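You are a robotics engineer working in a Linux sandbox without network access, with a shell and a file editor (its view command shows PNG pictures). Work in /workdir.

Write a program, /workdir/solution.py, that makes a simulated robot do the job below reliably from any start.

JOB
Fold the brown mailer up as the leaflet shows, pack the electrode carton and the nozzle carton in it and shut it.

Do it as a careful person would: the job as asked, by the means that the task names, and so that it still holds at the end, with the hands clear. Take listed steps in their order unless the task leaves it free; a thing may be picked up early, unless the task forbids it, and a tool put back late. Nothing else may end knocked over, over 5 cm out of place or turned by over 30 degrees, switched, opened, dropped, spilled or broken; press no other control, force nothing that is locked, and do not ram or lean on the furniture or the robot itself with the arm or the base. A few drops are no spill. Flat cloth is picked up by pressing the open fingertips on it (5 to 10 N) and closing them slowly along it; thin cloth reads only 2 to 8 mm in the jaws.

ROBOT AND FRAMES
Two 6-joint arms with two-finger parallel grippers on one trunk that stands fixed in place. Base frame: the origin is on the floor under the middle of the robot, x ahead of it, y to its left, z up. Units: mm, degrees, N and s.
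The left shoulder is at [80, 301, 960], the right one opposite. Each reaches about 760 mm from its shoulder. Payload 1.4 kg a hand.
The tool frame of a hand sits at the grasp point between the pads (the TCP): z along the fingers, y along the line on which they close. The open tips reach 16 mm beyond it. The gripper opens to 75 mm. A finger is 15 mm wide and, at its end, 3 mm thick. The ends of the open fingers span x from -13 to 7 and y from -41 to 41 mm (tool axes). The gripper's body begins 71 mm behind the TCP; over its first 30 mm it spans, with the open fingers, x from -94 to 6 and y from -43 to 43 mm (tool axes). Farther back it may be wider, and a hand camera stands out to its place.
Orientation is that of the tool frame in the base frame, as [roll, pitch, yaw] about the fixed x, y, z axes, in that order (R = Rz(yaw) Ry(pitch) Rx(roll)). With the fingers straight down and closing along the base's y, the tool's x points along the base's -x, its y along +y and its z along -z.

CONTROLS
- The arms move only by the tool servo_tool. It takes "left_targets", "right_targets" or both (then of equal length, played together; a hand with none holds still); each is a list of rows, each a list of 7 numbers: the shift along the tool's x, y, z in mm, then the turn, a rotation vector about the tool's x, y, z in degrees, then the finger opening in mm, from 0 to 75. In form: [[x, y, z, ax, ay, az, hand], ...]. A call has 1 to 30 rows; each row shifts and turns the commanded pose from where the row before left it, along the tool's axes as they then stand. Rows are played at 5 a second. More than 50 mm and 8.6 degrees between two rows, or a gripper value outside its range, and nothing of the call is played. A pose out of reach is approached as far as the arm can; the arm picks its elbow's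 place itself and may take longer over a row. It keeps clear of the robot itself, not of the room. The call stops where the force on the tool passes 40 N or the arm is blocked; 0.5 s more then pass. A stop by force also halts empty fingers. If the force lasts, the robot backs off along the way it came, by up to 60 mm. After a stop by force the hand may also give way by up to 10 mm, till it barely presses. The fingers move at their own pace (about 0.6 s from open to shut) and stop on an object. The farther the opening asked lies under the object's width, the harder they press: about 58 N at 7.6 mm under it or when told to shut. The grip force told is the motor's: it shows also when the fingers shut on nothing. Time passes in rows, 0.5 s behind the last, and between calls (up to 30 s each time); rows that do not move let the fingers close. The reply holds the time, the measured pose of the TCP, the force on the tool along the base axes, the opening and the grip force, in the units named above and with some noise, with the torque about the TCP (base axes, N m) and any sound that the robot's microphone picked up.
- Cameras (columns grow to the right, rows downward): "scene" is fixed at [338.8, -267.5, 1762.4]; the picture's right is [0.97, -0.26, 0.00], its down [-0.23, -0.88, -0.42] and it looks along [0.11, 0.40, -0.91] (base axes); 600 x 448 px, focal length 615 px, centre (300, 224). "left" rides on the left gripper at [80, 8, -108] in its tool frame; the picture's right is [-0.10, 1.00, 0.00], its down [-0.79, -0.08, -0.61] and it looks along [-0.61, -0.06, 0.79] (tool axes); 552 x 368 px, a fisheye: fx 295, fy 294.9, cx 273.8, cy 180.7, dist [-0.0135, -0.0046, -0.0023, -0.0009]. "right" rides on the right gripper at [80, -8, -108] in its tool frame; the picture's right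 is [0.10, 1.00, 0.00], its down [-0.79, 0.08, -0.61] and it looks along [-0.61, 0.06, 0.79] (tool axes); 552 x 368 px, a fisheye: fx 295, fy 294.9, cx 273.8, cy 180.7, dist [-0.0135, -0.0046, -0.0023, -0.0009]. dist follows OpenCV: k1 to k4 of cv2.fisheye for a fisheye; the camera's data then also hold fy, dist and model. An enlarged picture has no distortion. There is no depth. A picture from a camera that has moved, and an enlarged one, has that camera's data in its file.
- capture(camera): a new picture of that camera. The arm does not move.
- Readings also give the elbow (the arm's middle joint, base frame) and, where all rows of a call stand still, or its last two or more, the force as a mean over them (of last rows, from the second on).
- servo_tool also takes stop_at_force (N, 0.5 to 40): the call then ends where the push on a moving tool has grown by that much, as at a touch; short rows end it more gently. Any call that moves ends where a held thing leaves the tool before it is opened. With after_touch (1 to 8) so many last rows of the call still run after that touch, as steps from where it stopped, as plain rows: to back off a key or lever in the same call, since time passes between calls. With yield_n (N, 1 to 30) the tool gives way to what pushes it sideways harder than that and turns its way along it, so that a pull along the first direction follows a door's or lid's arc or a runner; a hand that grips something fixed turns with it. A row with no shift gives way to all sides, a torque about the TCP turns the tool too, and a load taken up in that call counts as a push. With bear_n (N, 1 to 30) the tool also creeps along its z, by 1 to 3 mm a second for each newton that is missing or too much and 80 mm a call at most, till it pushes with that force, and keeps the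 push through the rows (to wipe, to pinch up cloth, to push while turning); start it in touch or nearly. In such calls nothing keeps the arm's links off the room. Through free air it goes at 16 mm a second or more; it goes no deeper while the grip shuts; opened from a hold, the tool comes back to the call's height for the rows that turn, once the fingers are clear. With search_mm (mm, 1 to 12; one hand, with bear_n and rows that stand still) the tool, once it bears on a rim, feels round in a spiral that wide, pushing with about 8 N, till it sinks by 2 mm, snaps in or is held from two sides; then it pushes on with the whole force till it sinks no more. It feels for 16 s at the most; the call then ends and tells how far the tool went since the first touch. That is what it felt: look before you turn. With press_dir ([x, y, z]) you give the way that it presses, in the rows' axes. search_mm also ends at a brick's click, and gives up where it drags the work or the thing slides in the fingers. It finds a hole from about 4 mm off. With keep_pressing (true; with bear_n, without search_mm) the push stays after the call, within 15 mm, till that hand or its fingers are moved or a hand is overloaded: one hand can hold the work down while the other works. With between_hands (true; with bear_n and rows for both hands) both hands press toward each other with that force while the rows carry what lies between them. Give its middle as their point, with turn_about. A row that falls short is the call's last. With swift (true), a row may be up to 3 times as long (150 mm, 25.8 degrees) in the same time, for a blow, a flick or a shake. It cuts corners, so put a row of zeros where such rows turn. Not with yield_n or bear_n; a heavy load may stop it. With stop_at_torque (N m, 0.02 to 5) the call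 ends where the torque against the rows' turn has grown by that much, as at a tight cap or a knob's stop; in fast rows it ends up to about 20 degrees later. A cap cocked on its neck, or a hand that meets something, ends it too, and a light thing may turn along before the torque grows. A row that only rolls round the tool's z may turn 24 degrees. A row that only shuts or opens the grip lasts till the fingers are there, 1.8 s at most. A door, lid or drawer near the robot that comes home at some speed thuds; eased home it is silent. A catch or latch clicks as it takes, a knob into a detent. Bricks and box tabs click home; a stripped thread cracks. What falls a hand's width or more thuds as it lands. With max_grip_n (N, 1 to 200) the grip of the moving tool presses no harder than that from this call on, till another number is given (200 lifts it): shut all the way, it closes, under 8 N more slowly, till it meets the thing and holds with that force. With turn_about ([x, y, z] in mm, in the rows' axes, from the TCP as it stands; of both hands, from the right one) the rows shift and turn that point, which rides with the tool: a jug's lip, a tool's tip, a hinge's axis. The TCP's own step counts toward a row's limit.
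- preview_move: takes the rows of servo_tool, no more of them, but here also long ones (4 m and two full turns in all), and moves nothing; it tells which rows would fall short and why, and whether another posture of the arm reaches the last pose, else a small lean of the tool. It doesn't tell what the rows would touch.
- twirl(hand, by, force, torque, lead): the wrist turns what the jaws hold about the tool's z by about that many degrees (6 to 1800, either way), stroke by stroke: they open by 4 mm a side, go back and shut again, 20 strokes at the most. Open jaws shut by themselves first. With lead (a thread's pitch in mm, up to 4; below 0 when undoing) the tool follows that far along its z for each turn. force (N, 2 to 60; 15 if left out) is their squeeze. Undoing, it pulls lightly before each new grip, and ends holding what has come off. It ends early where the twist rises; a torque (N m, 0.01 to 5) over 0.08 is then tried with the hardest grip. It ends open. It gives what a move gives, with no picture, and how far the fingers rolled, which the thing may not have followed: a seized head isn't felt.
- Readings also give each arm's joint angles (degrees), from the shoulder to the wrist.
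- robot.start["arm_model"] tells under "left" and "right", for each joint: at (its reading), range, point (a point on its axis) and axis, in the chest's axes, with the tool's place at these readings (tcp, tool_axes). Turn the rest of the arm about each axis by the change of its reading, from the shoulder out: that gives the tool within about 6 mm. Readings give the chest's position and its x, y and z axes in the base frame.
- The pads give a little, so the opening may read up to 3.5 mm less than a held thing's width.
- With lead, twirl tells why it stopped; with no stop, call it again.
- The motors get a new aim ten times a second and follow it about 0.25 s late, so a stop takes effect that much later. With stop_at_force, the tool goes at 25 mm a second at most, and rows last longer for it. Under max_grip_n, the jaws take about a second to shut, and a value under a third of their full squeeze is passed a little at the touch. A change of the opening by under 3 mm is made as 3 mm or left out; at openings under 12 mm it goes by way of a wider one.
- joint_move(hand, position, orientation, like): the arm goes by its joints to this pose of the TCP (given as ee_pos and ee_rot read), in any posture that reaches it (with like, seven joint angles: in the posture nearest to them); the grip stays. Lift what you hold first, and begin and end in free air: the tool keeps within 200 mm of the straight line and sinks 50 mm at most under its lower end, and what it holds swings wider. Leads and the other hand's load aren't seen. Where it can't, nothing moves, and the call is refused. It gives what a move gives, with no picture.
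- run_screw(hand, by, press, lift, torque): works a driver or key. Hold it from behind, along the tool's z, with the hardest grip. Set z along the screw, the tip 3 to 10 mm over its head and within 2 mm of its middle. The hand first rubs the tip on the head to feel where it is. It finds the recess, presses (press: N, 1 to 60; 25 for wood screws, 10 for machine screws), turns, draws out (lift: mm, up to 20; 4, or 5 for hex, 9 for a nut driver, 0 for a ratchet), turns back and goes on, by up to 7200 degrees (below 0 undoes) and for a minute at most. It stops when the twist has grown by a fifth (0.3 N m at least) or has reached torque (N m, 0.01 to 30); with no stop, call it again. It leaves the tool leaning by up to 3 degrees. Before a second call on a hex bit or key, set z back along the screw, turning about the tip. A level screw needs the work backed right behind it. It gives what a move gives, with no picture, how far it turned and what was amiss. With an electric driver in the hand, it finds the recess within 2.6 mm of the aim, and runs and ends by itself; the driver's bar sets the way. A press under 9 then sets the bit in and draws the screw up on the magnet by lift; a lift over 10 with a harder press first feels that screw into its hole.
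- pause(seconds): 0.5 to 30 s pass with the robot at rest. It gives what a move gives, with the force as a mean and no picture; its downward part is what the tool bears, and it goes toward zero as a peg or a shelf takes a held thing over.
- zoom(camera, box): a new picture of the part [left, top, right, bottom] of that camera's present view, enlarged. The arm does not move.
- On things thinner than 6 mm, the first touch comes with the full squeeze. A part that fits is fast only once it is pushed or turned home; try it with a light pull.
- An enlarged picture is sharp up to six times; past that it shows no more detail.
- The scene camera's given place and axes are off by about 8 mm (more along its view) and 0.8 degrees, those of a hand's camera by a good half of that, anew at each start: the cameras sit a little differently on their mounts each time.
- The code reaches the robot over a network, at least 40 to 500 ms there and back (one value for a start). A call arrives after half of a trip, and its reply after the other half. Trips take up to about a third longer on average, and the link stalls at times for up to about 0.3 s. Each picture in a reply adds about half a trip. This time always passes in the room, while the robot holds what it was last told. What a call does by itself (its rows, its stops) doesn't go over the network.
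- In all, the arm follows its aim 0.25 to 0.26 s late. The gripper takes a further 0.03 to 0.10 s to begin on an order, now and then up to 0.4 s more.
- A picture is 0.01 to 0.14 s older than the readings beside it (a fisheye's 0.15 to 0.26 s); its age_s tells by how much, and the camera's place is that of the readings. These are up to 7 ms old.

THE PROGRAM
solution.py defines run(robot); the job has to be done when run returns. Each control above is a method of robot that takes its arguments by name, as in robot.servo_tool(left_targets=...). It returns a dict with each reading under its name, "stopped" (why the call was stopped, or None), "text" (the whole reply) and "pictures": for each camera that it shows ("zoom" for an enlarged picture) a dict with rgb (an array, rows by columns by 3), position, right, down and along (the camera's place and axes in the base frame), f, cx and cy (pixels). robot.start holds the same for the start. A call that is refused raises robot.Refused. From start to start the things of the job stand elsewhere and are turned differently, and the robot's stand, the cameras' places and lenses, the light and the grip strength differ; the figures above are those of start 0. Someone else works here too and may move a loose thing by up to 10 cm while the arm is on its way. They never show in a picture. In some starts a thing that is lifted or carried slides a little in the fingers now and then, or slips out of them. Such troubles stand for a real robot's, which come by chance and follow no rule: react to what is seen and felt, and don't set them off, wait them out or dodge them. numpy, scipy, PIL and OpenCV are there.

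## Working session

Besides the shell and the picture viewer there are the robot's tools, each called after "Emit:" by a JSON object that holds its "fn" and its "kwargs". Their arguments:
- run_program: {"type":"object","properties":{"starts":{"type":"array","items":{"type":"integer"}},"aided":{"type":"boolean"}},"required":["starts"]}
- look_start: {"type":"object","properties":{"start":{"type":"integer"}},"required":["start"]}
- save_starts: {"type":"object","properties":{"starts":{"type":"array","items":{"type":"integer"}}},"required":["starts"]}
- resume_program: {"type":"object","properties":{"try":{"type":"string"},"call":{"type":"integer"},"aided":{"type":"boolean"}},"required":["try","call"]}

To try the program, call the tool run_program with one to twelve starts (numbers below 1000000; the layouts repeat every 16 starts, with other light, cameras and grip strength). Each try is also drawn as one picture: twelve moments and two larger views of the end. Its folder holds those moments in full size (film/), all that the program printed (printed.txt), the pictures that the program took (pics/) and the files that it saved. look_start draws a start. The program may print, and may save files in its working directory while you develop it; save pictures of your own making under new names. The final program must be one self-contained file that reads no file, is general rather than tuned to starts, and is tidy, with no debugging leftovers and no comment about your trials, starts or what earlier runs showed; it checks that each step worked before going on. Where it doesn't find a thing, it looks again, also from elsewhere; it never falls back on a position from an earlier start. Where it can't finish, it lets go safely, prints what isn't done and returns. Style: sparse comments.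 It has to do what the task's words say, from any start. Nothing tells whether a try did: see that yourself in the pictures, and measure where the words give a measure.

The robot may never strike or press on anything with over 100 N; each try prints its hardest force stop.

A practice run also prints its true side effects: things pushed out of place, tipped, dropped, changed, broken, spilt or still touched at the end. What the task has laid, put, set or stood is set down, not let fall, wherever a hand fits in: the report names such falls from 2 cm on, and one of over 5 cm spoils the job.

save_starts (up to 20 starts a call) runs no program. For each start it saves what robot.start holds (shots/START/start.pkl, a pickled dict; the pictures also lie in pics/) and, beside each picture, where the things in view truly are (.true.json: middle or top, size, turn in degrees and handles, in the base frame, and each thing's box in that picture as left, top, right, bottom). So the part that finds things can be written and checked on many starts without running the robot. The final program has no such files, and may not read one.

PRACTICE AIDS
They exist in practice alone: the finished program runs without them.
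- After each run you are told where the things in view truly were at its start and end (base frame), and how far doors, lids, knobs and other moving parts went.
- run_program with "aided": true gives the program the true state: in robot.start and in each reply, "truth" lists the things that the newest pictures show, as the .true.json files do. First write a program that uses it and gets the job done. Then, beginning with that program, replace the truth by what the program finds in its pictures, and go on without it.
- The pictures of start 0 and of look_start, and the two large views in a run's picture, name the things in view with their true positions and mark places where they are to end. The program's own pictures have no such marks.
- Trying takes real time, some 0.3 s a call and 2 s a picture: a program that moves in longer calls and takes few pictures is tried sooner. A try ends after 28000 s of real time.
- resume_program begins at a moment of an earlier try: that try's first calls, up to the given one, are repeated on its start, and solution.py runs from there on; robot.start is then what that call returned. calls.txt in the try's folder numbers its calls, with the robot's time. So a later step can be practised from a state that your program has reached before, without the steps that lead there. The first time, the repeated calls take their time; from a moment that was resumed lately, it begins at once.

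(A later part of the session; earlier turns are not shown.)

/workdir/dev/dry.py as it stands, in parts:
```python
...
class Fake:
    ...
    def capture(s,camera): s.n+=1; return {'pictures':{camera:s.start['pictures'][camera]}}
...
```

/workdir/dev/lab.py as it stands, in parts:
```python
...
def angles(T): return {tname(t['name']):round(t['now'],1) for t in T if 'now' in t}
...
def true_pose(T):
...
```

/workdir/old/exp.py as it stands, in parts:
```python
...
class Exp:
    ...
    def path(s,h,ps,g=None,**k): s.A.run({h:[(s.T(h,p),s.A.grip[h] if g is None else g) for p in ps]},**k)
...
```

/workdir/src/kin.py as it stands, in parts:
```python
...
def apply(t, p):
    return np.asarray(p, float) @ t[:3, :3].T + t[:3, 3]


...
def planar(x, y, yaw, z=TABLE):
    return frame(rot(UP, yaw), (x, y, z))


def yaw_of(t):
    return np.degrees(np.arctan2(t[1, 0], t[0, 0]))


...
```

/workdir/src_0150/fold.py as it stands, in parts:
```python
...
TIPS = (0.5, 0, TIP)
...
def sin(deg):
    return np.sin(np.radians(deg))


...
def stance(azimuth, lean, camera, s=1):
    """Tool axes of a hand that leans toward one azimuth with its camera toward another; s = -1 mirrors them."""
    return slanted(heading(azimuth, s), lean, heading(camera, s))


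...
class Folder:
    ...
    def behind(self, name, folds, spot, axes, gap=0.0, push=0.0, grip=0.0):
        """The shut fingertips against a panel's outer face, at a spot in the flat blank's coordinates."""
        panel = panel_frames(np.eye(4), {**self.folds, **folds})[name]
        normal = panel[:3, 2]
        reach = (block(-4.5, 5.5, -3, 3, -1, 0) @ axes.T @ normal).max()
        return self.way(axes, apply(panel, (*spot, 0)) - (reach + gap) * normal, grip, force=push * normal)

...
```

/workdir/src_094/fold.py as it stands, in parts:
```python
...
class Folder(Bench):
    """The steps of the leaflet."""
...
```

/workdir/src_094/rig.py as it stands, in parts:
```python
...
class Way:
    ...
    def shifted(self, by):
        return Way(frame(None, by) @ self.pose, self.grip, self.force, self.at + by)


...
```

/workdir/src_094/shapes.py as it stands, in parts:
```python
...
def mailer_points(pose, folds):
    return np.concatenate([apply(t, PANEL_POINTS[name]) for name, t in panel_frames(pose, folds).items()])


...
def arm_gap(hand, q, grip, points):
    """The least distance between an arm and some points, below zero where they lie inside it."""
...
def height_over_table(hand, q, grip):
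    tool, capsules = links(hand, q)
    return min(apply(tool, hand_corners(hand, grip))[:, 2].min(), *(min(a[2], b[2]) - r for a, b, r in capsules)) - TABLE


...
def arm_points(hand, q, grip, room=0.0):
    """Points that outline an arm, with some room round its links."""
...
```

Emit:
{"fn": "resume_program", "kwargs": {"try": "095_start108", "call": 251, "aided": true}}

```text
start 108: the program ran to its end; ended at 509 s after 3 calls; force stops 0; side effects: sp box is still touched; sp box left inner is still touched; picture: runs/096_start108/film.png
truly, at the start (base frame, mm): brown mailer middle [420.0, 16.0, 741.0], turned -111.0 degrees; electrode carton middle [537.0, 250.0, 748.0], turned -20.0 degrees; brown mailer inside top [424.0, 15.0, 743.0], turned -111.0 degrees; nozzle carton middle [530.0, -272.0, 748.0], turned 27.0 degrees; brown mailer right inner wall middle [355.0, -155.0, 741.0], turned to -0.0 degrees (shut 90.0, open 0.0); brown mailer left front ear middle [384.0, 145.0, 741.0], turned to -0.0 degrees (shut 90.0, open 0.0); brown mailer left inner wall middle [485.0, 187.0, 741.0], turned to -0.0 degrees (shut 90.0, open 0.0); brown mailer left wall top middle [474.0, 157.0, 741.0], turned to -0.0 degrees (shut 90.0, open 0.0); brown mailer right wall top middle [366.0, -125.0, 741.0], turned to -0.0 degrees (shut 90.0, open 0.0)
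truly, at the end (base frame, mm): brown mailer middle [413.0, -2.0, 741.0], turned -90.0 degrees; electrode carton middle [425.0, 384.0, 748.0], turned 0.0 degrees; brown mailer inside top [417.0, -2.0, 743.0], turned -90.0 degrees; nozzle carton middle [419.0, -391.0, 748.0], turned -1.0 degrees; brown mailer left wall top middle [413.0, 83.0, 802.0], turned to 63.4 degrees (shut 90.0, open 0.0); brown mailer left inner wall middle [413.0, 52.0, 809.0], turned to 15.7 degrees (shut 90.0, open 0.0); brown mailer right front ear middle [378.0, -90.0, 773.0], turned to 82.1 degrees (shut 90.0, open 0.0); brown mailer left front ear middle [378.0, 83.0, 773.0], turned to 89.9 degrees (shut 90.0, open 0.0); brown mailer left outer wall middle [413.0, 87.0, 771.0], turned to 90.3 degrees (shut 90.0, open 0.0); brown mailer right back ear middle [444.0, -90.0, 771.0], turned to 81.0 degrees (shut 90.0, open 0.0); brown mailer right outer wall middle [413.0, -120.0, 742.0], turned to 0.2 degrees (shut 90.0, open 0.0); brown mailer front wall middle [356.0, -2.0, 770.0], turned to 80.0 degrees (shut 90.0, open 0.0); brown mailer back wall middle [466.0, -2.0, 771.0], turned to 85.7 degrees (shut 90.0, open 0.0); brown mailer left lid wing middle [473.0, 97.0, 850.0], turned to 0.2 degrees (shut 90.0, open 0.0); brown mailer right wall top middle [413.0, -153.0, 742.0], turned to 0.3 degrees (shut 90.0, open 0.0); brown mailer lid middle [473.0, -2.0, 850.0], turned to -0.5 degrees (shut 90.0, open 0.0)
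truly, parts that move: brown mailer right inner wall turns from 90 (shut) to 0 (open) degrees: -0 at the start, -0 to -0 on the way, -0 at the end; brown mailer left front ear turns from 90 (shut) to 0 (open) degrees: -0 at the start, -29.1 to 147.9 on the way, 89.9 at the end; brown mailer left inner wall turns from 90 (shut) to 0 (open) degrees: -0 at the start, -1.6 to 15.7 on the way, 15.7 at the end; brown mailer left wall top turns from 90 (shut) to 0 (open) degrees: -0 at the start, -0 to 63.4 on the way, 63.4 at the end; brown mailer right wall top turns from 90 (shut) to 0 (open) degrees: -0 at the start, -0 to 0.5 on the way, 0.3 at the end; brown mailer front wall turns from 90 (shut) to 0 (open) degrees: 0 at the start, 0 to 147.3 on the way, 80 at the end; brown mailer left outer wall turns from 90 (shut) to 0 (open) degrees: -0 at the start, -0.2 to 90.3 on the way, 90.3 at the end; brown mailer right front ear turns from 90 (shut) to 0 (open) degrees: -0 at the start, -29.1 to 144 on the way, 82.1 at the end
{'left top': 63.4, 'left inner': 15.7, 'right front ear': 82.1, 'left front ear': 89.8, 'left outer': 90.3, 'right back ear': 81.0, 'left back ear': 89.8, 'right outer': 0.2, 'front': 80.0, 'back': 85.7, 'left wing': 0.2, 'right top': 0.3, 'lid': -0.5}
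[412.8  -1.8] -90.0
{'left_ee_pos': [393.2, 64.9, 833.5], 'left_ee_rot': [-152.1, 31.0, -168.9], 'left_ft_force': [-1.1, 1.4, 2.0], 'left_wrist_torque': [-0.09, 0.01, -0.08], 'left_grip_width': 60.2, 'left_grasp_force': 0.3, 'right_ee_pos': [396.3, -41.9, 765.9], 'right_ee_rot': [-173.5, 30.4, -106.5], 'right_ft_force': [-2.2, -3.2, 19.4], 'right_wrist_torque': [-0.09, 0.11, -0.02], 'right_grip_width': 0.0, 'right_grasp_force': 44.5}
```

```bash
cd /workdir && cat > solution.py <<'E'
import sys; sys.path.insert(0,'/workdir/dev')
from lab import *
def run(robot):
    T={}
    for r in [robot.start]+[robot.capture(camera=c) for c in ('scene','left','right')]:
        T.update({t['name']:t for t in r.get('truth',[])})
    print(angles(T.values())); print(true_pose(list(T.values()))[:2,3], yaw_of(true_pose(list(T.values()))))
E
grep -n -A14 "== 12" runs/094_start96/log.txt | cut -c1-200; grep -n -A16 "== 12" runs/094_start100/log.txt | cut -c1-200;  grep -n -A12 "== 6" runs/094_start96/log.txt | cut -c1-200; grep -n -A12 "== 6" runs/094_start100/log.txt | cut -c1-200
```

```text
113:== 12 the left side wall 229
114-231 square l [-59  57  45] [-1  4 -1] g0.0/44  back=91.6 lid=-3.9
115-232 squared l [-59  75  47] [ 1 -6  1] g0.0/44 -1,0/0/0 back=90.2
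116-edge at 0.0
117-235 down l [-217  -28    1] [-1 -1  8] g59.8/0  
118-236 edge l [-207  -29    2] [-10  -2   4] g60.7/4  
119-237 up l [-178  -28   69] [-3 -1  0] g60.1/1 -1,0/1/0 Linner=14.9 Ltop=34.3 Louter=12.5
120-238 off l [-217  -27   36] [2 2 0] g59.8/0  Linner=0.6 Ltop=13.8 Louter=-0.0
121-240 LOOK raise_edge 2 sup 0.78/346 err 0.5,1.4/-0.4 Linner=1(+7) Ltop=14(-7) Louter=-0 t 530
122-edge at 13.2
123-243 in l [-195   -9    6] [-2  2 -1] g0.0/43 -1,-1/0/0 Linner=2.2 Ltop=16.6 Louter=2.0
124-245 rolled l [-69  -5  33] [-3 -2  3] g38.9/0  Linner=62.5 Ltop=72.3 Louter=90.4 Lfe=90.0 Lbe=89.9 front=81.2
125-246 deep l [-75  -2  14] [-1 -2  2] g28.2/1  Linner=83.8 Ltop=75.6 back=88.3
126-249 pinch l [-85  -2  14] [1 2 0] g8.6/38  Linner=111.7 Ltop=68.3
127-251 pinch l [-85  -2  14] [-2 -1  0] g8.6/31  
113:== 12 the left side wall 228
114-230 square l [-60  56  43] [-1  4  0] g0.0/44 0,1/0/0 back=92.7 lid=-5.9
115-231 squared l [-61  71  45] [ 1 -6  1] g0.0/44  back=91.2 lid=-3.8
116-edge at 0.0
117-234 down l [-219  -30    1] [ 1  1 13] g59.7/0 -1,1/0/0 
118-235 edge l [-207  -30    2] [-9  0  2] g60.6/4  
119-236 up l [-180  -30   67] [-3  0  0] g60.0/1  Linner=14.5 Ltop=31.3 Louter=12.7
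120-237 off l [-220  -31   35] [1 1 0] g59.7/0  Linner=0.6 Ltop=11.8 Louter=-0.0
121-239 LOOK raise_edge 2 sup 0.74/303 err 0.5,-0.7/-0.1 Linner=1(+3) Ltop=12(-8) Louter=-0 t 489
122-edge at 11.7
123-242 in l [-197  -11    3] [-2  2 -1] g0.0/39  Linner=2.1 Ltop=14.2 Louter=1.7
124-244 rolled l [-69  -9  32] [-3 -1  4] g39.0/1  Linner=50.5 Ltop=84.6 Lfe=89.8 Louter=90.3 Lbe=89.8 front=82.5 back=87.1
125-245 deep l [-76  -6  12] [0 0 2] g26.1/1  Linner=74.0 Ltop=87.6
126-INTERRUPTED stopped in row 4 (left hand): the held thing left the tool; the commanded pose is now the measured one []
127-INTERRUPTED stopped in row 4 (left hand): the held thing left the tool; the commanded pose is now the measured one []
128-249 pinch l [-84  -5  14] [-2 -1  0] g9.0/16  Linner=111.1 Ltop=69.0
129-250 press l [-86  -7   9] [ 0 -2 22] g9.0/16  Linner=98.9 Ltop=81.6 front=86.2 back=88.0 heard=click
76:== 6 the front wall 161
77-164 hold l [14 17  2] [ 0  0 21] g0.0/44  back=83.9
78-edge at 14.4
79-166 in r [  16 -100    4] [ 1 -3 -1] g0.0/42  front=17.4
80-167 top r [ 16 -14  24] [ -1 -13  12] g0.0/42 0,1/0/0 front=146.6 Rfe=-26.8 Lfe=-26.8
81-167 top l [14 17  2] [ 0  3 21] g0.0/45  
82-169 off r [ 17 -65  47] [ 0  1 -1] g0.0/42 0,2/0/0 front=86.9 Rfe=-14.2 Lfe=-14.2
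83-174 LOOK front_wall 2 sup 0.92/436 err -0.2,-0.7/-0.4 front=87 Rfe=-14 Lfe=-14 Lbe=-27(-13) t 368
84-== 7 turning the mailer 174
85-carry [-25.  -48.9  38.9] 50.0
86-180 pinch l [-23 -49  41] [-1  1  0] g2.6/30 0,-4/1/1 front=99.4 back=82.3
87-181 carried l [-41  55  46] [ 1 -1  0] g2.6/30 5,36/-84/3 front=96.6
88-184 set l [-22 -47  43] [-2 -3  0] g29.7/0 -1,-4/1/0 front=87.1
76:== 6 the front wall 161
77-164 hold l [12 17  1] [-2  3 22] g0.0/44  back=83.7
78-165 hold l [12 17  2] [-2  3 18] g0.0/44  
79-edge at 15.6
80-167 in r [ 17 -97   5] [ 0 -2 -1] g0.0/44  front=17.8
81-168 top r [ 17 -12  25] [  0 -15  12] g0.0/44 1,1/0/0 front=147.6 Rfe=-28.7 Lfe=-28.7
82-168 top l [12 18  2] [-2  4 18] g0.0/44  
83-170 off r [ 18 -63  48] [ 1  1 -1] g0.0/44  front=89.3 Rfe=-23.9 Lfe=-23.9
84-175 LOOK front_wall 2 sup 0.77/272 err -1.6,-0.8/-0.3 front=89 Rbe=-32(-8) Rfe=-24 Lbe=-32(-8) Lfe=-24(-12) t 337
85-== 7 turning the mailer 175
86-carry [-25.  -48.9  38.9] 50.0
87-181 pinch l [-26 -48  37] [0 0 0] g2.7/29 1,-2/0/0 front=99.5
88-182 carried l [-48  66  39] [ 2 -2 -1] g2.7/30 -1,41/-87/1 front=98.4 back=82.8
```

Emit:
{"fn": "resume_program", "kwargs": {"try": "095_start108", "call": 253, "aided": true}}

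```text
start 108: the program ran to its end; ended at 514 s after 3 calls; force stops 0; side effects: sp box is still touched; sp box left side is still touched; sp box left inner is still touched; picture: runs/097_start108/film.png
truly, at the start (base frame, mm): brown mailer middle [420.0, 16.0, 741.0], turned -111.0 degrees; electrode carton middle [537.0, 250.0, 748.0], turned -20.0 degrees; brown mailer inside top [424.0, 15.0, 743.0], turned -111.0 degrees; nozzle carton middle [530.0, -272.0, 748.0], turned 27.0 degrees; brown mailer right inner wall middle [355.0, -155.0, 741.0], turned to -0.0 degrees (shut 90.0, open 0.0); brown mailer left front ear middle [384.0, 145.0, 741.0], turned to -0.0 degrees (shut 90.0, open 0.0); brown mailer left inner wall middle [485.0, 187.0, 741.0], turned to -0.0 degrees (shut 90.0, open 0.0); brown mailer left wall top middle [474.0, 157.0, 741.0], turned to -0.0 degrees (shut 90.0, open 0.0); brown mailer right wall top middle [366.0, -125.0, 741.0], turned to -0.0 degrees (shut 90.0, open 0.0)
truly, at the end (base frame, mm): brown mailer middle [413.0, -2.0, 741.0], turned -90.0 degrees; electrode carton middle [425.0, 384.0, 748.0], turned 0.0 degrees; nozzle carton middle [419.0, -391.0, 748.0], turned -1.0 degrees; brown mailer left inner wall middle [413.0, 70.0, 776.0], turned to 89.2 degrees (shut 90.0, open 0.0); brown mailer left outer wall middle [413.0, 87.0, 771.0], turned to 90.1 degrees (shut 90.0, open 0.0); brown mailer left front ear middle [379.0, 83.0, 773.0], turned to 89.6 degrees (shut 90.0, open 0.0); brown mailer left wall top middle [413.0, 83.0, 802.0], turned to 70.6 degrees (shut 90.0, open 0.0); brown mailer right front ear middle [379.0, -90.0, 773.0], turned to 82.1 degrees (shut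 90.0, open 0.0); brown mailer right back ear middle [444.0, -90.0, 771.0], turned to 81.0 degrees (shut 90.0, open 0.0); brown mailer right outer wall middle [413.0, -120.0, 742.0], turned to 0.2 degrees (shut 90.0, open 0.0); brown mailer front wall middle [357.0, -2.0, 770.0], turned to 81.3 degrees (shut 90.0, open 0.0); brown mailer back wall middle [466.0, -2.0, 771.0], turned to 85.7 degrees (shut 90.0, open 0.0); brown mailer right wall top middle [413.0, -152.0, 742.0], turned to 0.3 degrees (shut 90.0, open 0.0); brown mailer left lid wing middle [473.0, 97.0, 850.0], turned to 0.2 degrees (shut 90.0, open 0.0); brown mailer right lid wing middle [473.0, -100.0, 850.0], turned to 0.2 degrees (shut 90.0, open 0.0); brown mailer lid middle [473.0, -2.0, 850.0], turned to -0.5 degrees (shut 90.0, open 0.0)
truly, parts that move: brown mailer right inner wall turns from 90 (shut) to 0 (open) degrees: -0 at the start, -0 to -0 on the way, -0 at the end; brown mailer left front ear turns from 90 (shut) to 0 (open) degrees: -0 at the start, -0 to 89.9 on the way, 89.6 at the end; brown mailer left inner wall turns from 90 (shut) to 0 (open) degrees: -0 at the start, -0 to 89.2 on the way, 89.2 at the end; brown mailer left wall top turns from 90 (shut) to 0 (open) degrees: -0 at the start, -0 to 70.6 on the way, 70.6 at the end; brown mailer right wall top turns from 90 (shut) to 0 (open) degrees: -0 at the start, -0 to 0.3 on the way, 0.3 at the end; brown mailer right front ear turns from 90 (shut) to 0 (open) degrees: 82.1 at the start, 82.1 to 82.1 on the way, 82.1 at the end; brown mailer left outer wall turns from 90 (shut) to 0 (open) degrees: 90.3 at the start, 90.1 to 90.3 on the way, 90.1 at the end; brown mailer right back ear turns from 90 (shut) to 0 (open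) degrees: 81 at the start, 81 to 81 on the way, 81 at the end
{'left inner': 89.2, 'left outer': 90.1, 'left front ear': 89.6, 'left top': 70.6, 'left back ear': 89.7, 'right front ear': 82.1, 'right back ear': 81.0, 'right outer': 0.2, 'front': 81.3, 'back': 85.7, 'right top': 0.3, 'left wing': 0.2, 'right wing': 0.2, 'lid': -0.5}
[412.8  -1.8] -90.0
```

```bash
cd /workdir && sed -n 84,140p runs/094_start96/log.txt | cut -c1-170; cat dev/st.py
```

```text
== 7 turning the mailer 174
carry [-25.  -48.9  38.9] 50.0
180 pinch l [-23 -49  41] [-1  1  0] g2.6/30 0,-4/1/1 front=99.4 back=82.3
181 carried l [-41  55  46] [ 1 -1  0] g2.6/30 5,36/-84/3 front=96.6
184 set l [-22 -47  43] [-2 -3  0] g29.7/0 -1,-4/1/0 front=87.1
189 LOOK recentre 2 sup 0.87/612 err 0.5,0.2/-0.6 front=87 Lbe=-27(-13) t 410
== 8 the right back ear 189
192 hold l [-45 -10   0] [-4 -3 28] g0.0/44 -1,0/0/0 
193 hold l [-44  -9   3] [-4 -4 25] g0.0/44  
194 hold l [-44  -8   3] [-3 -3 20] g0.0/44 0,0/0/0 
197 top r [58 31 16] [ 1 -2  2] g0.0/41  Rbe=143.7 back=78.8
198 off r [107  18  13] [ 0  0 -2] g0.0/42  Rbe=82.3
201 LOOK ear 2 sup 0.89/359 err 1.0,0.6/-0.2 Rbe=82(-3) front=87 Lbe=-27(-13) t 436
== 9 the right front ear 201
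204 top r [ 59 -33  12] [1 1 1] g0.0/42 -1,0/0/0 Rfe=148.4 front=79.6
205 off r [106 -22  12] [ 0  2 -1] g0.0/41  Rfe=85.1
210 LOOK ear 2 sup 0.87/500 err 1.2,0.0/-0.4 Rfe=85 Lbe=-27(-13) t 458
== 10 the left back ear 210
212 hold r [ 46 -13  -1] [ 3 -3 28] g0.0/42  
213 hold r [ 44 -11   2] [ 4 -4 28] g0.0/42  
214 hold r [ 43 -11   4] [ 2 -2 16] g0.0/42  
215 hold r [ 44 -11   3] [ 4 -4 24] g0.0/42  
218 top l [-55  35  17] [-1 -1  2] g0.0/44 -2,0/0/0 Lbe=152.4
219 off l [-105   23   15] [ 0  0 -2] g0.0/44  Lbe=87.5
222 LOOK ear 2 sup 0.90/404 err 0.3,0.7/-0.7 Lbe=88 t 488
== 11 the left front ear 222
225 top l [-58 -30  14] [-1 -1  1] g0.0/44 0,0/0/0 Lfe=147.7
226 off l [-104  -20   14] [ 1  2 -2] g0.0/44  Lfe=84.8
229 LOOK ear 2 sup 0.93/391 err 0.1,0.2/-0.4 Lfe=85 t 504
== 12 the left side wall 229
231 square l [-59  57  45] [-1  4 -1] g0.0/44  back=91.6 lid=-3.9
232 squared l [-59  75  47] [ 1 -6  1] g0.0/44 -1,0/0/0 back=90.2
edge at 0.0
235 down l [-217  -28    1] [-1 -1  8] g59.8/0  
236 edge l [-207  -29    2] [-10  -2   4] g60.7/4  
237 up l [-178  -28   69] [-3 -1  0] g60.1/1 -1,0/1/0 Linner=14.9 Ltop=34.3 Louter=12.5
238 off l [-217  -27   36] [2 2 0] g59.8/0  Linner=0.6 Ltop=13.8 Louter=-0.0
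240 LOOK raise_edge 2 sup 0.78/346 err 0.5,1.4/-0.4 Linner=1(+7) Ltop=14(-7) Louter=-0 t 530
edge at 13.2
243 in l [-195   -9    6] [-2  2 -1] g0.0/43 -1,-1/0/0 Linner=2.2 Ltop=16.6 Louter=2.0
245 rolled l [-69  -5  33] [-3 -2  3] g38.9/0  Linner=62.5 Ltop=72.3 Louter=90.4 Lfe=90.0 Lbe=89.9 front=81.2
246 deep l [-75  -2  14] [-1 -2  2] g28.2/1  Linner=83.8 Ltop=75.6 back=88.3
249 pinch l [-85  -2  14] [1 2 0] g8.6/38  Linner=111.7 Ltop=68.3
251 pinch l [-85  -2  14] [-2 -1  0] g8.6/31  
253 pinch l [-85  -2  14] [0 1 0] g8.8/16  
254 press l [-87  -4  10] [-2 -2 24] g9.0/16 -1,0/0/0 Linner=105.6 Ltop=74.6
255 press l [-88  -6   6] [-1 -3 26] g9.0/17  Linner=103.5 Ltop=76.8
256 press l [-88  -6   4] [-2 -2 26] g9.0/18  Linner=101.4 Ltop=78.9
257 again l [-84  -3  32] [ 0  1 -2] g12.1/0  Ltop=77.2 front=88.5 heard=click
259 pinch l [-85  -3  32] [-2 -1  0] g8.8/34  Linner=103.1
261 pinch l [-85  -3  33] [0 1 0] g8.8/28  Linner=104.0 Ltop=76.3
263 pinch l [-85  -4  32] [0 2 1] g8.8/27  
265 pinch l [-86  -3  32] [-2 -2  0] g8.8/26 -2,0/0/0 Linner=105.2 Ltop=75.0
267 open l [-84  -2  34] [-1 -2  0] g26.0/0 -2,-1/1/0 Ltop=73.9
268 away l [-83 -29 101] [ 1  1 -1] g26.0/0 -2,0/0/0 
274 LOOK side 2 sup 0.92/618 err 0.4,0.0/-0.2 Ltop=74(+8) t 606
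== 13 the left tab 274
import sys; sys.path.insert(0,'/workdir/dev')
from lab import *
def states(run,start):
    fh=open(f'/workdir/runs/{run:03d}_start{start}/states.pkl','rb'); out={}
    while True:
        try: d=pickle.load(fh); out[d['n']]=d
        except EOFError: return out
if __name__=='__main__':
    S=states(int(sys.argv[1]),int(sys.argv[2])); h=sys.argv[3]
    for n in map(int,sys.argv[4:]):
        r=S[n]['last']; q=ik(h,read_pose(r,h))[0]; c=S[n]['arms'][h].command
        print(n,r[h+'_ee_pos'],'cmd',c[:3,3],'F',r[h+'_ft_force'],r[h+'_wrist_torque'],'q',q,'shelf %.0f'%arm_gap(h,q,0,SHELF),(r['stopped'] or '')[:30])
```

```bash
cd /workdir && cat src/shapes.py | sed -n 1,152p; grep -h "Ltop\|Louter" runs/09[0-4]*/log.txt | grep -i "regain" | head
```

```text
from kin import *
import cv2
from scipy.spatial import ConvexHull

# The blank's frame: origin under the middle of its floor, x along the long side, y toward the lid.
CARD = 3.0
EAR = [(85, 55.2), (129, 55.2), (132.7, 59), (132.7, 93), (108, 107.4), (85, 109.3)]
WING = [(76.8, 113.5), (86, 115), (95, 119), (104, 125.5), (113, 135.5), (121, 146), (127.7, 156.5),
        (127.7, 187), (76.8, 204.7)]
INNER = [(154, -49), (211.7, -46), (211.7, -10), (214.7, -8), (214.7, 8), (211.7, 10), (211.7, 46), (154, 49)]
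END = {1: 'right', -1: 'left'}


def mirrored(half):
    return half + [(-x, y) for x, y in half[::-1]]


def make_panels():
    """name: (parent, a point of its crease, the crease's axis, outline in the flat blank), parents first."""
    panels = {
        'floor': (None, None, None, mirrored([(88.3, -51.5), (88.3, 51.5)])),
        'front': ('floor', (0, -51.5), (-1, 0),
                  mirrored([(3, -100.7), (8.5, -104.5), (11, -111), (85, -111), (85, -51.5)])),
        'back': ('floor', (0, 51.5), (1, 0), mirrored([(85, 51.5), (85, 109.8)])),
        'lid': ('back', (0, 109.8), (1, 0), mirrored([(76.8, 109.8), (76.8, 210)])),
        'tuck': ('lid', (0, 210), (1, 0),
                 mirrored([(73, 210), (73, 241), (71.4, 249), (66.8, 256), (60, 260.6), (52, 262.2)])),
    }
    for s, end in END.items():
        for name, parent, x, outline in (
                ('front ear', 'front', 85, [(x, -y) for x, y in EAR[::-1]]),
                ('back ear', 'back', 85, EAR),
                ('wing', 'lid', 76.8, WING),
                ('outer', 'floor', 88.3, [(88.3, -53.3), (147.3, -53.3), (147.3, 53.3), (88.3, 53.3)]),
                ('top', end + ' outer', 147.3, [(147.3, -49.3), (154, -49), (154, 49), (147.3, 49.3)]),
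                ('inner', end + ' top', 154, INNER)):
            panels[f'{end} {name}'] = (parent, (s * x, 0), (0, -s), [(s * a, b) for a, b in outline][::s])
    return {k: (p, c, a, np.array(o, float)) for k, (p, c, a, o) in panels.items()}


PANELS = make_panels()


def panel_frames(pose, folds):
    """Where each panel's flat-blank coordinates lie once the creases are folded by these angles."""
    out = {}
    for name, (parent, crease, axis, _) in PANELS.items():
        out[name] = pose if parent is None else out[parent] @ about((*crease, CARD / 2), (*axis, 0), folds.get(name, 0))
    return out


def level(points, z):
    return np.column_stack([points, np.full(len(points), float(z))])


def fill(outline, step):
    """Points on and inside a polygon."""
    rim = [a + (b - a) * f for a, b in zip(outline, np.roll(outline, -1, 0))
           for f in np.arange(0, 1, 1 / np.ceil(np.linalg.norm(b - a) / step))]
    lo, hi = outline.min(0), outline.max(0)
    grid = np.mgrid[lo[0]:hi[0]:step, lo[1]:hi[1]:step].reshape(2, -1).T
    contour = outline.astype(np.float32)
    return np.array(rim + [p for p in grid if cv2.pointPolygonTest(contour, tuple(p), True) > step / 3])


PANEL_POINTS = {name: level(fill(p[3], 7.0), CARD / 2) for name, p in PANELS.items()}


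def mailer_points(pose, folds):
    return np.concatenate([apply(t, PANEL_POINTS[name]) for name, t in panel_frames(pose, folds).items()])


def block(x0, x1, y0, y1, z0, z1):
    return np.array([(x, y, z) for x in (x0, x1) for y in (y0, y1) for z in (z0, z1)], float)


def faces(corners):
    return np.unique(ConvexHull(corners).equations.round(5), axis=0)


def shell(x0, x1, y0, y1, z0, z1, step):
    """Points on the faces of a block."""
    axes = [np.linspace(a, b, int((b - a) / step) + 2) for a, b in ((x0, x1), (y0, y1), (z0, z1))]
    p = np.stack(np.meshgrid(*axes), -1).reshape(-1, 3)
    return p[((p == (x0, y0, z0)) | (p == (x1, y1, z1))).any(1)]


TIP = 16.0
FINGER_RINGS = [block(x, 6.5, 0, thick, z, z) for z, x, thick in
                ((TIP, -5.5, 3), (-7, -28, 6), (-29, -53, 14), (-54, -94, 24), (-71, -94, 24))]
FINGER = [np.concatenate(pair) for pair in zip(FINGER_RINGS, FINGER_RINGS[1:])]
BODY = {hand: [block(-94, 6, -43, 43, -95, -71), block(-94, -74, -15, 15, -125, -95),
               block(-20, 80, 8 * s - 5, 8 * s + 5, -127, -117), block(70, 101, 8 * s - 15, 8 * s + 15, -137, -100)]
        for hand, s in SIDE.items()}
FINGER_FACES = [faces(part) for part in FINGER]
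BODY_FACES = {hand: [faces(part) for part in parts] for hand, parts in BODY.items()}
SHELF = np.r_[shell(60, 160, -410, 410, 830, 893, 20), shell(-60, 20, -120, 120, 893, 1300, 60)]


def links(hand, q):
    """The tool's pose and the arm behind the gripper as capsules (end, end, radius)."""
    tool, p, a = fk(hand, q, True)
    wrist = apply(tool, (-44, 0, -166.3))
    ahead = a[4] * SIDE[hand]
    knee = p[2] + 50 * unit(np.cross(p[3] - p[2], a[2]))
    return tool, [(apply(tool, (-44, 0, -115)), wrist, 31), (wrist, wrist + 70 * ahead, 34),
                  (p[3] - 15 * a[3], p[3] + 15 * a[3], 38), (p[3], wrist + 55 * ahead, 25), (knee, p[3], 38),
                  (p[2] - 20 * a[2], p[2] + 20 * a[2], 52)]


def finger_gap(tool, grip, points):
    local = (points - tool[:3, 3]) @ tool[:3, :3]
    local[:, 1] = abs(local[:, 1]) - grip / 2
    return np.min([(local @ f[:, :3].T + f[:, 3]).max(1) for f in FINGER_FACES], 0)


def arm_gap(hand, q, grip, points):
    """The least distance between an arm and some points, below zero where they lie inside it."""
    tool, capsules = links(hand, q)
    gap = np.inf
    for a, b, radius in capsules:
        along = np.clip((points - a) @ (b - a) / ((b - a) @ (b - a)), 0, 1)
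        gap = min(gap, np.linalg.norm(points - a - along[:, None] * (b - a), axis=1).min() - radius)
    local = (points - tool[:3, 3]) @ tool[:3, :3]
    near = (abs(local - (0, 0, -60)) < (150, 110, 130)).all(1)
    if near.any():
        gap = min(gap, finger_gap(tool, grip, points[near]).min(),
                  *((local[near] @ f[:, :3].T + f[:, 3]).max(1).min() for f in BODY_FACES[hand]))
    return min(gap, 50.0)


def hand_corners(hand, grip):
    finger = np.concatenate(FINGER_RINGS)[::2] + (0, grip / 2, 0)
    return np.concatenate([finger, finger * (1, -1, 1)] + BODY[hand])


def height_over_table(hand, q, grip):
    tool, capsules = links(hand, q)
    return min(apply(tool, hand_corners(hand, grip))[:, 2].min(), *(min(a[2], b[2]) - r for a, b, r in capsules)) - TABLE


BALL = np.array([unit(v) for v in np.mgrid[-1:2, -1:2, -1:2].reshape(3, -1).T if v.any()])


def arm_points(hand, q, grip, room=0.0):
    """Points that outline an arm, with some room round its links."""
    tool, capsules = links(hand, q)
    corners = hand_corners(hand, grip)
    halfway = [(corners[:-k] + corners[k:]) / 2 for k in (1, 2, 4)]
    balls = [a + (b - a) * f + (r + room) * BALL for a, b, r in capsules
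             for f in np.linspace(0, 1, int(np.linalg.norm(b - a) / 35) + 2)]
    return np.concatenate([apply(tool, np.concatenate([corners] + halfway))] + balls)
```

Emit:
{"fn": "resume_program", "kwargs": {"try": "095_start108", "call": 293, "aided": true}}

```text
start 108: the program ran to its end; ended at 596 s after 3 calls; force stops 1, the hardest at 40 N; side effects: none; picture: runs/098_start108/film.png
truly, at the start (base frame, mm): brown mailer middle [420.0, 16.0, 741.0], turned -111.0 degrees; electrode carton middle [537.0, 250.0, 748.0], turned -20.0 degrees; brown mailer inside top [424.0, 15.0, 743.0], turned -111.0 degrees; nozzle carton middle [530.0, -272.0, 748.0], turned 27.0 degrees; brown mailer right inner wall middle [355.0, -155.0, 741.0], turned to -0.0 degrees (shut 90.0, open 0.0); brown mailer left front ear middle [384.0, 145.0, 741.0], turned to -0.0 degrees (shut 90.0, open 0.0); brown mailer left inner wall middle [485.0, 187.0, 741.0], turned to -0.0 degrees (shut 90.0, open 0.0); brown mailer left wall top middle [474.0, 157.0, 741.0], turned to -0.0 degrees (shut 90.0, open 0.0); brown mailer right wall top middle [366.0, -125.0, 741.0], turned to -0.0 degrees (shut 90.0, open 0.0)
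truly, at the end (base frame, mm): brown mailer middle [413.0, 0.0, 741.0], turned -90.0 degrees; electrode carton middle [425.0, 384.0, 748.0], turned 0.0 degrees; brown mailer inside top [417.0, 0.0, 743.0], turned -90.0 degrees; nozzle carton middle [419.0, -391.0, 748.0], turned -1.0 degrees; brown mailer right inner wall middle [414.0, -183.0, 742.0], turned to -0.0 degrees (shut 90.0, open 0.0); brown mailer left wall top middle [412.0, 124.0, 791.0], turned to 40.6 degrees (shut 90.0, open 0.0)
truly, parts that move: brown mailer right inner wall turns from 90 (shut) to 0 (open) degrees: -0 at the start, -0 to -0 on the way, -0 at the end; brown mailer left front ear turns from 90 (shut) to 0 (open) degrees: -0 at the start, -0 to 89.9 on the way, 84.3 at the end; brown mailer left inner wall turns from 90 (shut) to 0 (open) degrees: -0 at the start, -0 to 116.6 on the way, 69 at the end; brown mailer left wall top turns from 90 (shut) to 0 (open) degrees: -0 at the start, -0 to 71.8 on the way, 40.6 at the end; brown mailer right wall top turns from 90 (shut) to 0 (open) degrees: -0 at the start, -0 to 0.3 on the way, 0.3 at the end; brown mailer right front ear turns from 90 (shut) to 0 (open) degrees: 82.1 at the start, 82.1 to 82.1 on the way, 82.1 at the end; brown mailer left outer wall turns from 90 (shut) to 0 (open) degrees: 90.3 at the start, 51.8 to 90.3 on the way, 51.8 at the end; brown mailer right back ear turns from 90 (shut) to 0 (open) degrees: 81 at the start, 81 to 81 on the way, 81 at the end
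{'right inner': -0.0, 'left top': 40.6}
[413.   0.] -90.0
```

```bash
cd /workdir && cat > dev/sq.py <<'E'
import sys; sys.path.insert(0,'/workdir/src')
from fold import *
import itertools
class R: pass
J=Folder.__new__(Folder); J.folds={}
base={'front':82,'back':84,'lid':-2,**{f'{e} {w} ear':85 for e in HANDS for w in ('front','back')}}
curl={**base,'left outer':52,'left top':41,'left inner':69}
def score(wall,y,x,z,st,s=-1):
    worst=[]
    for px in (375,405):
        J.pose=planar(px,0,-90); J.folds=base
        hold=J.way(stance(205,28,195,s),(-40*s,-5,5),0); qh=ik('right',hold.pose)[0]
        other=arm_points('right',qh,0)
        for gap,back in ((18,np.array((0,0,14.))),(0,np.zeros(3))):
            way=J.behind(wall,{wall:90},(x*s,y*z),stance(*st,s),gap).shifted(back)
            q,m=ik('left',way.pose); tip=apply(way.pose,TIPS)
            g=[]
            for F in (base,curl):
                P=mailer_points(J.pose,{**F,wall:90 if gap==0 else F[wall]}); P=P[np.linalg.norm(P-tip,axis=1)>18]
                g.append(arm_gap('left',q,0,P))
            worst.append((m,arm_gap('left',q,0,other),arm_gap('left',q,0,SHELF),height_over_table('left',q,0),*g))
    return np.min(worst,0)
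np.set_printoptions(precision=0,suppress=True)
print('now',score('back',1,60,96,(12,60,265)))
for wall,y in (('front',-1),('back',1)):
    out=[]
    for x in (45,60):
      for az in (0,20,40,60,90):
        for lean in (20,35,50,62):
            for cam in range(-180,180,30):
                if abs(sin(cam-az*y))<.3 and lean>55: continue
                try: sc=score(wall,y,x,96,(az*y,lean,cam))
                except Exception as e: continue
                out.append((min(sc[0],sc[1]/2,sc[2]/2,sc[3],sc[4]*2,sc[5]*2),x,az*y,lean,cam,sc))
    for o in sorted(out,key=lambda o:-o[0])[:12]: print(wall,'%.1f'%o[0],*o[1:])
E
time python3 dev/sq.py
```

```text
now [21. 50. 50. 30.  3.  3.]
front 13.4 45 -40 50 0 [17. 34. 29. 41.  7.  7.]
front 13.2 60 -40 50 0 [14. 36. 29. 41.  7.  7.]
front 13.1 60 -40 50 -30 [16. 42. 26. 41.  7.  7.]
front 11.9 60 -60 35 0 [33. 24. 34. 43.  6.  6.]
front 11.8 45 -40 50 -30 [19. 29. 24. 41.  8.  8.]
front 11.1 45 -60 35 0 [36. 22. 34. 43.  6.  6.]
front 10.6 60 -40 20 30 [41. 21. 23. 44.  6.  6.]
front 9.6 60 -60 20 30 [43. 20. 19. 45.  7.  7.]
front 8.5 60 -40 35 0 [29. 17. 48. 42.  6.  6.]
front 8.3 45 -20 62 0 [12. 42. 29. 15.  4.  4.]
front 8.0 60 -20 50 30 [14. 50. 18. 41.  4.  4.]
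front 7.9 45 -40 35 0 [32. 16. 48. 42.  6.  6.]
back 5.5 60 20 20 -90 [ 6. 41. 50. 44.  3.  3.]
back 5.3 60 20 50 -120 [ 5. 50. 50. 24.  4.  4.]
back 4.6 60 20 35 -90 [ 5. 50. 50. 43.  4.  4.]
back 4.5 45 20 50 -120 [ 4. 50. 50. 24.  4.  4.]
back 4.1 60 20 35 -120 [15. 50. 50. 42.  2.  2.]
back 1.0 60 20 35 -60 [ 3. 50. 50. 44.  1.  1.]
back 0.8 60 20 50 -150 [20. 50. 50. 17.  0.  0.]
back 0.6 45 20 35 -90 [ 1. 44. 50. 43.  4.  4.]
back 0.4 45 20 20 -90 [ 0. 32. 50. 44.  3.  3.]
back -1.2 60 0 62 -120 [27. 50. 50. 12.  1. -1.]
back -1.5 60 0 62 -90 [27. 50. 50. 43. -1. -1.]
back -2.1 45 0 62 -90 [28. 50. 50. 43. -1. -1.]
real	0m31.478s
user	0m30.284s
sys	0m0.162s
```

```bash
cd /workdir && for s in 109 110 111 112 113 114 115 116 117 118 119; do echo "$s: $(cat runs/095_start$s/printed.txt | tr '\n' ' ') $(grep joint_move runs/095_start$s/calls.txt | cut -d' ' -f1,2 | tr '\n' ';') $(tail -1 runs/095_start$s/calls.txt)"; done; grep -l DRIFT runs/*/log.txt; grep -h -B3 -A3 DRIFT runs/09*/log.txt | cut -c1-200 | head -40
```

```text
109: The mailer is folded, packed and shut.  286 593.6;289 600.2;328 683.7;331 691.0; 471 1026.1 s servo_tool
110: The mailer is folded, packed and shut.  251 545.6;254 552.7;290 626.7;293 633.9; 445 996.6 s servo_tool
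111: The mailer is folded, packed and shut.  262 647.7;265 655.9; 424 1088.2 s servo_tool
112: Looking again: the left hand has not got to [215. 510. 950.]. The mailer is folded, packed and shut.  322 657.9;325 664.1;347 708.9; 466 980.7 s servo_tool
113: Looking again: a hand has met something in its way. The mailer is folded, packed and shut.  263 575.2;265 580.9;305 671.1;308 678.4; 435 979.5 s servo_tool
114: The mailer is folded, packed and shut.  299 574.9;302 581.6;335 650.9;338 657.2; 482 982.6 s servo_tool
115: The mailer is folded, packed and shut.  269 535.6;272 542.6;325 647.7;328 654.6; 456 941.1 s servo_tool
116: The mailer is folded, packed and shut.  261 533.2;264 540.4;298 611.9;301 618.9; 428 912.8 s servo_tool
117: The mailer is folded, packed and shut.  269 606.1;272 613.6;308 696.0;311 703.3; 437 1022.6 s servo_tool
118: Looking again: the left hand has not got to [388.  92. 784.]. The mailer is folded, packed and shut.  68 129.5; 448 966.8 s servo_tool
119: The mailer is folded, packed and shut.  269 537.9;272 544.5;325 655.1;328 661.5; 455 949.6 s servo_tool
runs/072_start40/log.txt
runs/080_start54/log.txt
runs/083_start72/log.txt
runs/086_start86/log.txt
```

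```bash
cd /workdir && grep -h -B3 -A3 DRIFT runs/08*/log.txt | cut -c1-200 | head -40; echo; sed -n 335,352p runs/095_start112/calls.txt | tr '\n' ';'; echo; sed -n 55,75p runs/095_start118/calls.txt | tr '\n' ';'; echo; sed -n 245,268p runs/095_start113/calls.txt | tr '\n' ';'; ls runs/095_start118/pics/*png | sed 's/.*\///' | head -40 | tr '\n' ' '
```

```text
INTERRUPTED stopped in row 21 (left hand): the force on the tool passed its limit at 40 N (the readings are from after the stop); the commanded pose is now the measured one []
INTERRUPTED stopped in row 21 (left hand): the force on the tool passed its limit at 40 N (the readings are from after the stop); the commanded pose is now the measured one []
Looking again: a hand has met something in its way.
DRIFT left 25.26543874214981
202 LOOK regain 3 sup 0.85/756 err -0.0,0.5/-0.5 Lfe=-8(+8) front=78 Rfe=-8(+8) t 458
INTERRUPTED None [('left hand out of reach, approached as far as the arm can', 'row 24 (row 24: the arm would meet the other arm; short by 12.0 mm and 1.0 degrees)')]
Looking again: a move was refused (row 1 steps farther than a row can; nothing moved).
--
544 down r [  1 -21  70] [ 5 -7 29] g75.1/0  back=88.2
545 off r [  1 -21  70] [ 4 -7 31] g75.1/0 2,-33/0/5 lid=29.3
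546 off r [ 13 -76  88] [ 0  0 -2] g75.1/0 12,-79/-2/0 lid=27.5 tuck=89.6 Rtop=95.0
DRIFT right 48.50534516424844
Looking again: the right hand has not got to [ 215. -510.  950.].
TURNED right 9.0
557 LOOK regain 3 sup 0.48/419 err 152.6,39.8/8.0 Rwing=73(+20) Rtop=95(-25) Rinner=84(+11) tuck=88(-2) lid=26(+35) t 1175
--
56 slid r [118  29   3] [ 2 -2  4] g0.0/39  
60 LOOK lay_out 3 sup 0.88/477 err -0.0,-0.4/0.0 t 128
DRAG [([298.0, -19.0], -89), ([288.0, -20.0], -45)] [[-108.0, 75.0], [118.0, -30.0]]
DRIFT left 40.11070486076886
Looking again: the left hand has not got to [376.  93. 784.].
74 LOOK regain 3 sup 0.91/698 err -0.3,0.4/0.1 t 162
76 LOOK lay_out 1 sup 0.86/275 err -0.1,-0.6/0.2 t 167

335 680.2 s zoom;336 686.9 s servo_tool;337 688.6 s servo_tool;338 689.6 s servo_tool;339 691.0 s servo_tool;340 692.1 s servo_tool;341 694.1 s servo_tool;342 698.3 s servo_tool;343 700.6 s servo_tool;344 704.2 s servo_tool;345 705.5 s servo_tool;346 708.1 s servo_tool;347 708.9 s joint_move;348 709.0 s zoom;349 712.7 s servo_tool;350 712.8 s capture;351 716.2 s servo_tool;352 719.9 s servo_tool;
55 110.8 s servo_tool;56 111.7 s servo_tool;57 113.5 s servo_tool;58 113.5 s zoom;59 113.7 s capture;60 113.8 s capture;61 116.0 s servo_tool;62 117.7 s servo_tool;63 118.9 s servo_tool;64 121.3 s servo_tool;65 122.5 s servo_tool;66 124.9 s servo_tool;67 128.7 s servo_tool;68 129.5 s joint_move;69 132.6 s servo_tool;70 132.7 s zoom;71 136.8 s servo_tool;72 136.8 s capture;73 140.5 s servo_tool;74 144.1 s servo_tool;75 144.1 s capture;
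245 539.8 s servo_tool;246 540.9 s servo_tool;247 543.6 s servo_tool;248 544.9 s servo_tool;249 547.6 s servo_tool;250 548.9 s servo_tool;251 551.2 s servo_tool;252 552.5 s servo_tool;253 554.8 s servo_tool;254 558.4 s servo_tool;255 559.6 s servo_tool;256 560.8 s servo_tool;257 562.1 s servo_tool;258 563.4 s servo_tool;259 566.1 s servo_tool;260 567.4 s servo_tool;261 569.9 s servo_tool;262 574.3 s servo_tool;263 575.2 s joint_move;264 580.0 s servo_tool;265 580.9 s joint_move;266 581.1 s zoom;267 585.1 s servo_tool;268 585.3 s capture;000_left.png 000_right.png 000_scene.png 004_scene.png 005_scene.png 006_zoom.png 009_left.png 011_left.png 014_left.png 016_left.png 020_right.png 023_right.png 025_right.png 028_right.png 030_zoom.png 031_scene.png 032_scene.png 034_left.png 037_left.png 046_right.png 048_right.png 056_zoom.png 073_zoom.png 074_left.png 075_right.png 087_zoom.png 090_left.png 094_right.png 096_zoom.png 111_zoom.png 112_left.png 113_right.png 126_zoom.png 127_left.png 128_right.png 140_zoom.png 141_left.png 142_right.png 146_zoom.png 148_left.png 
```

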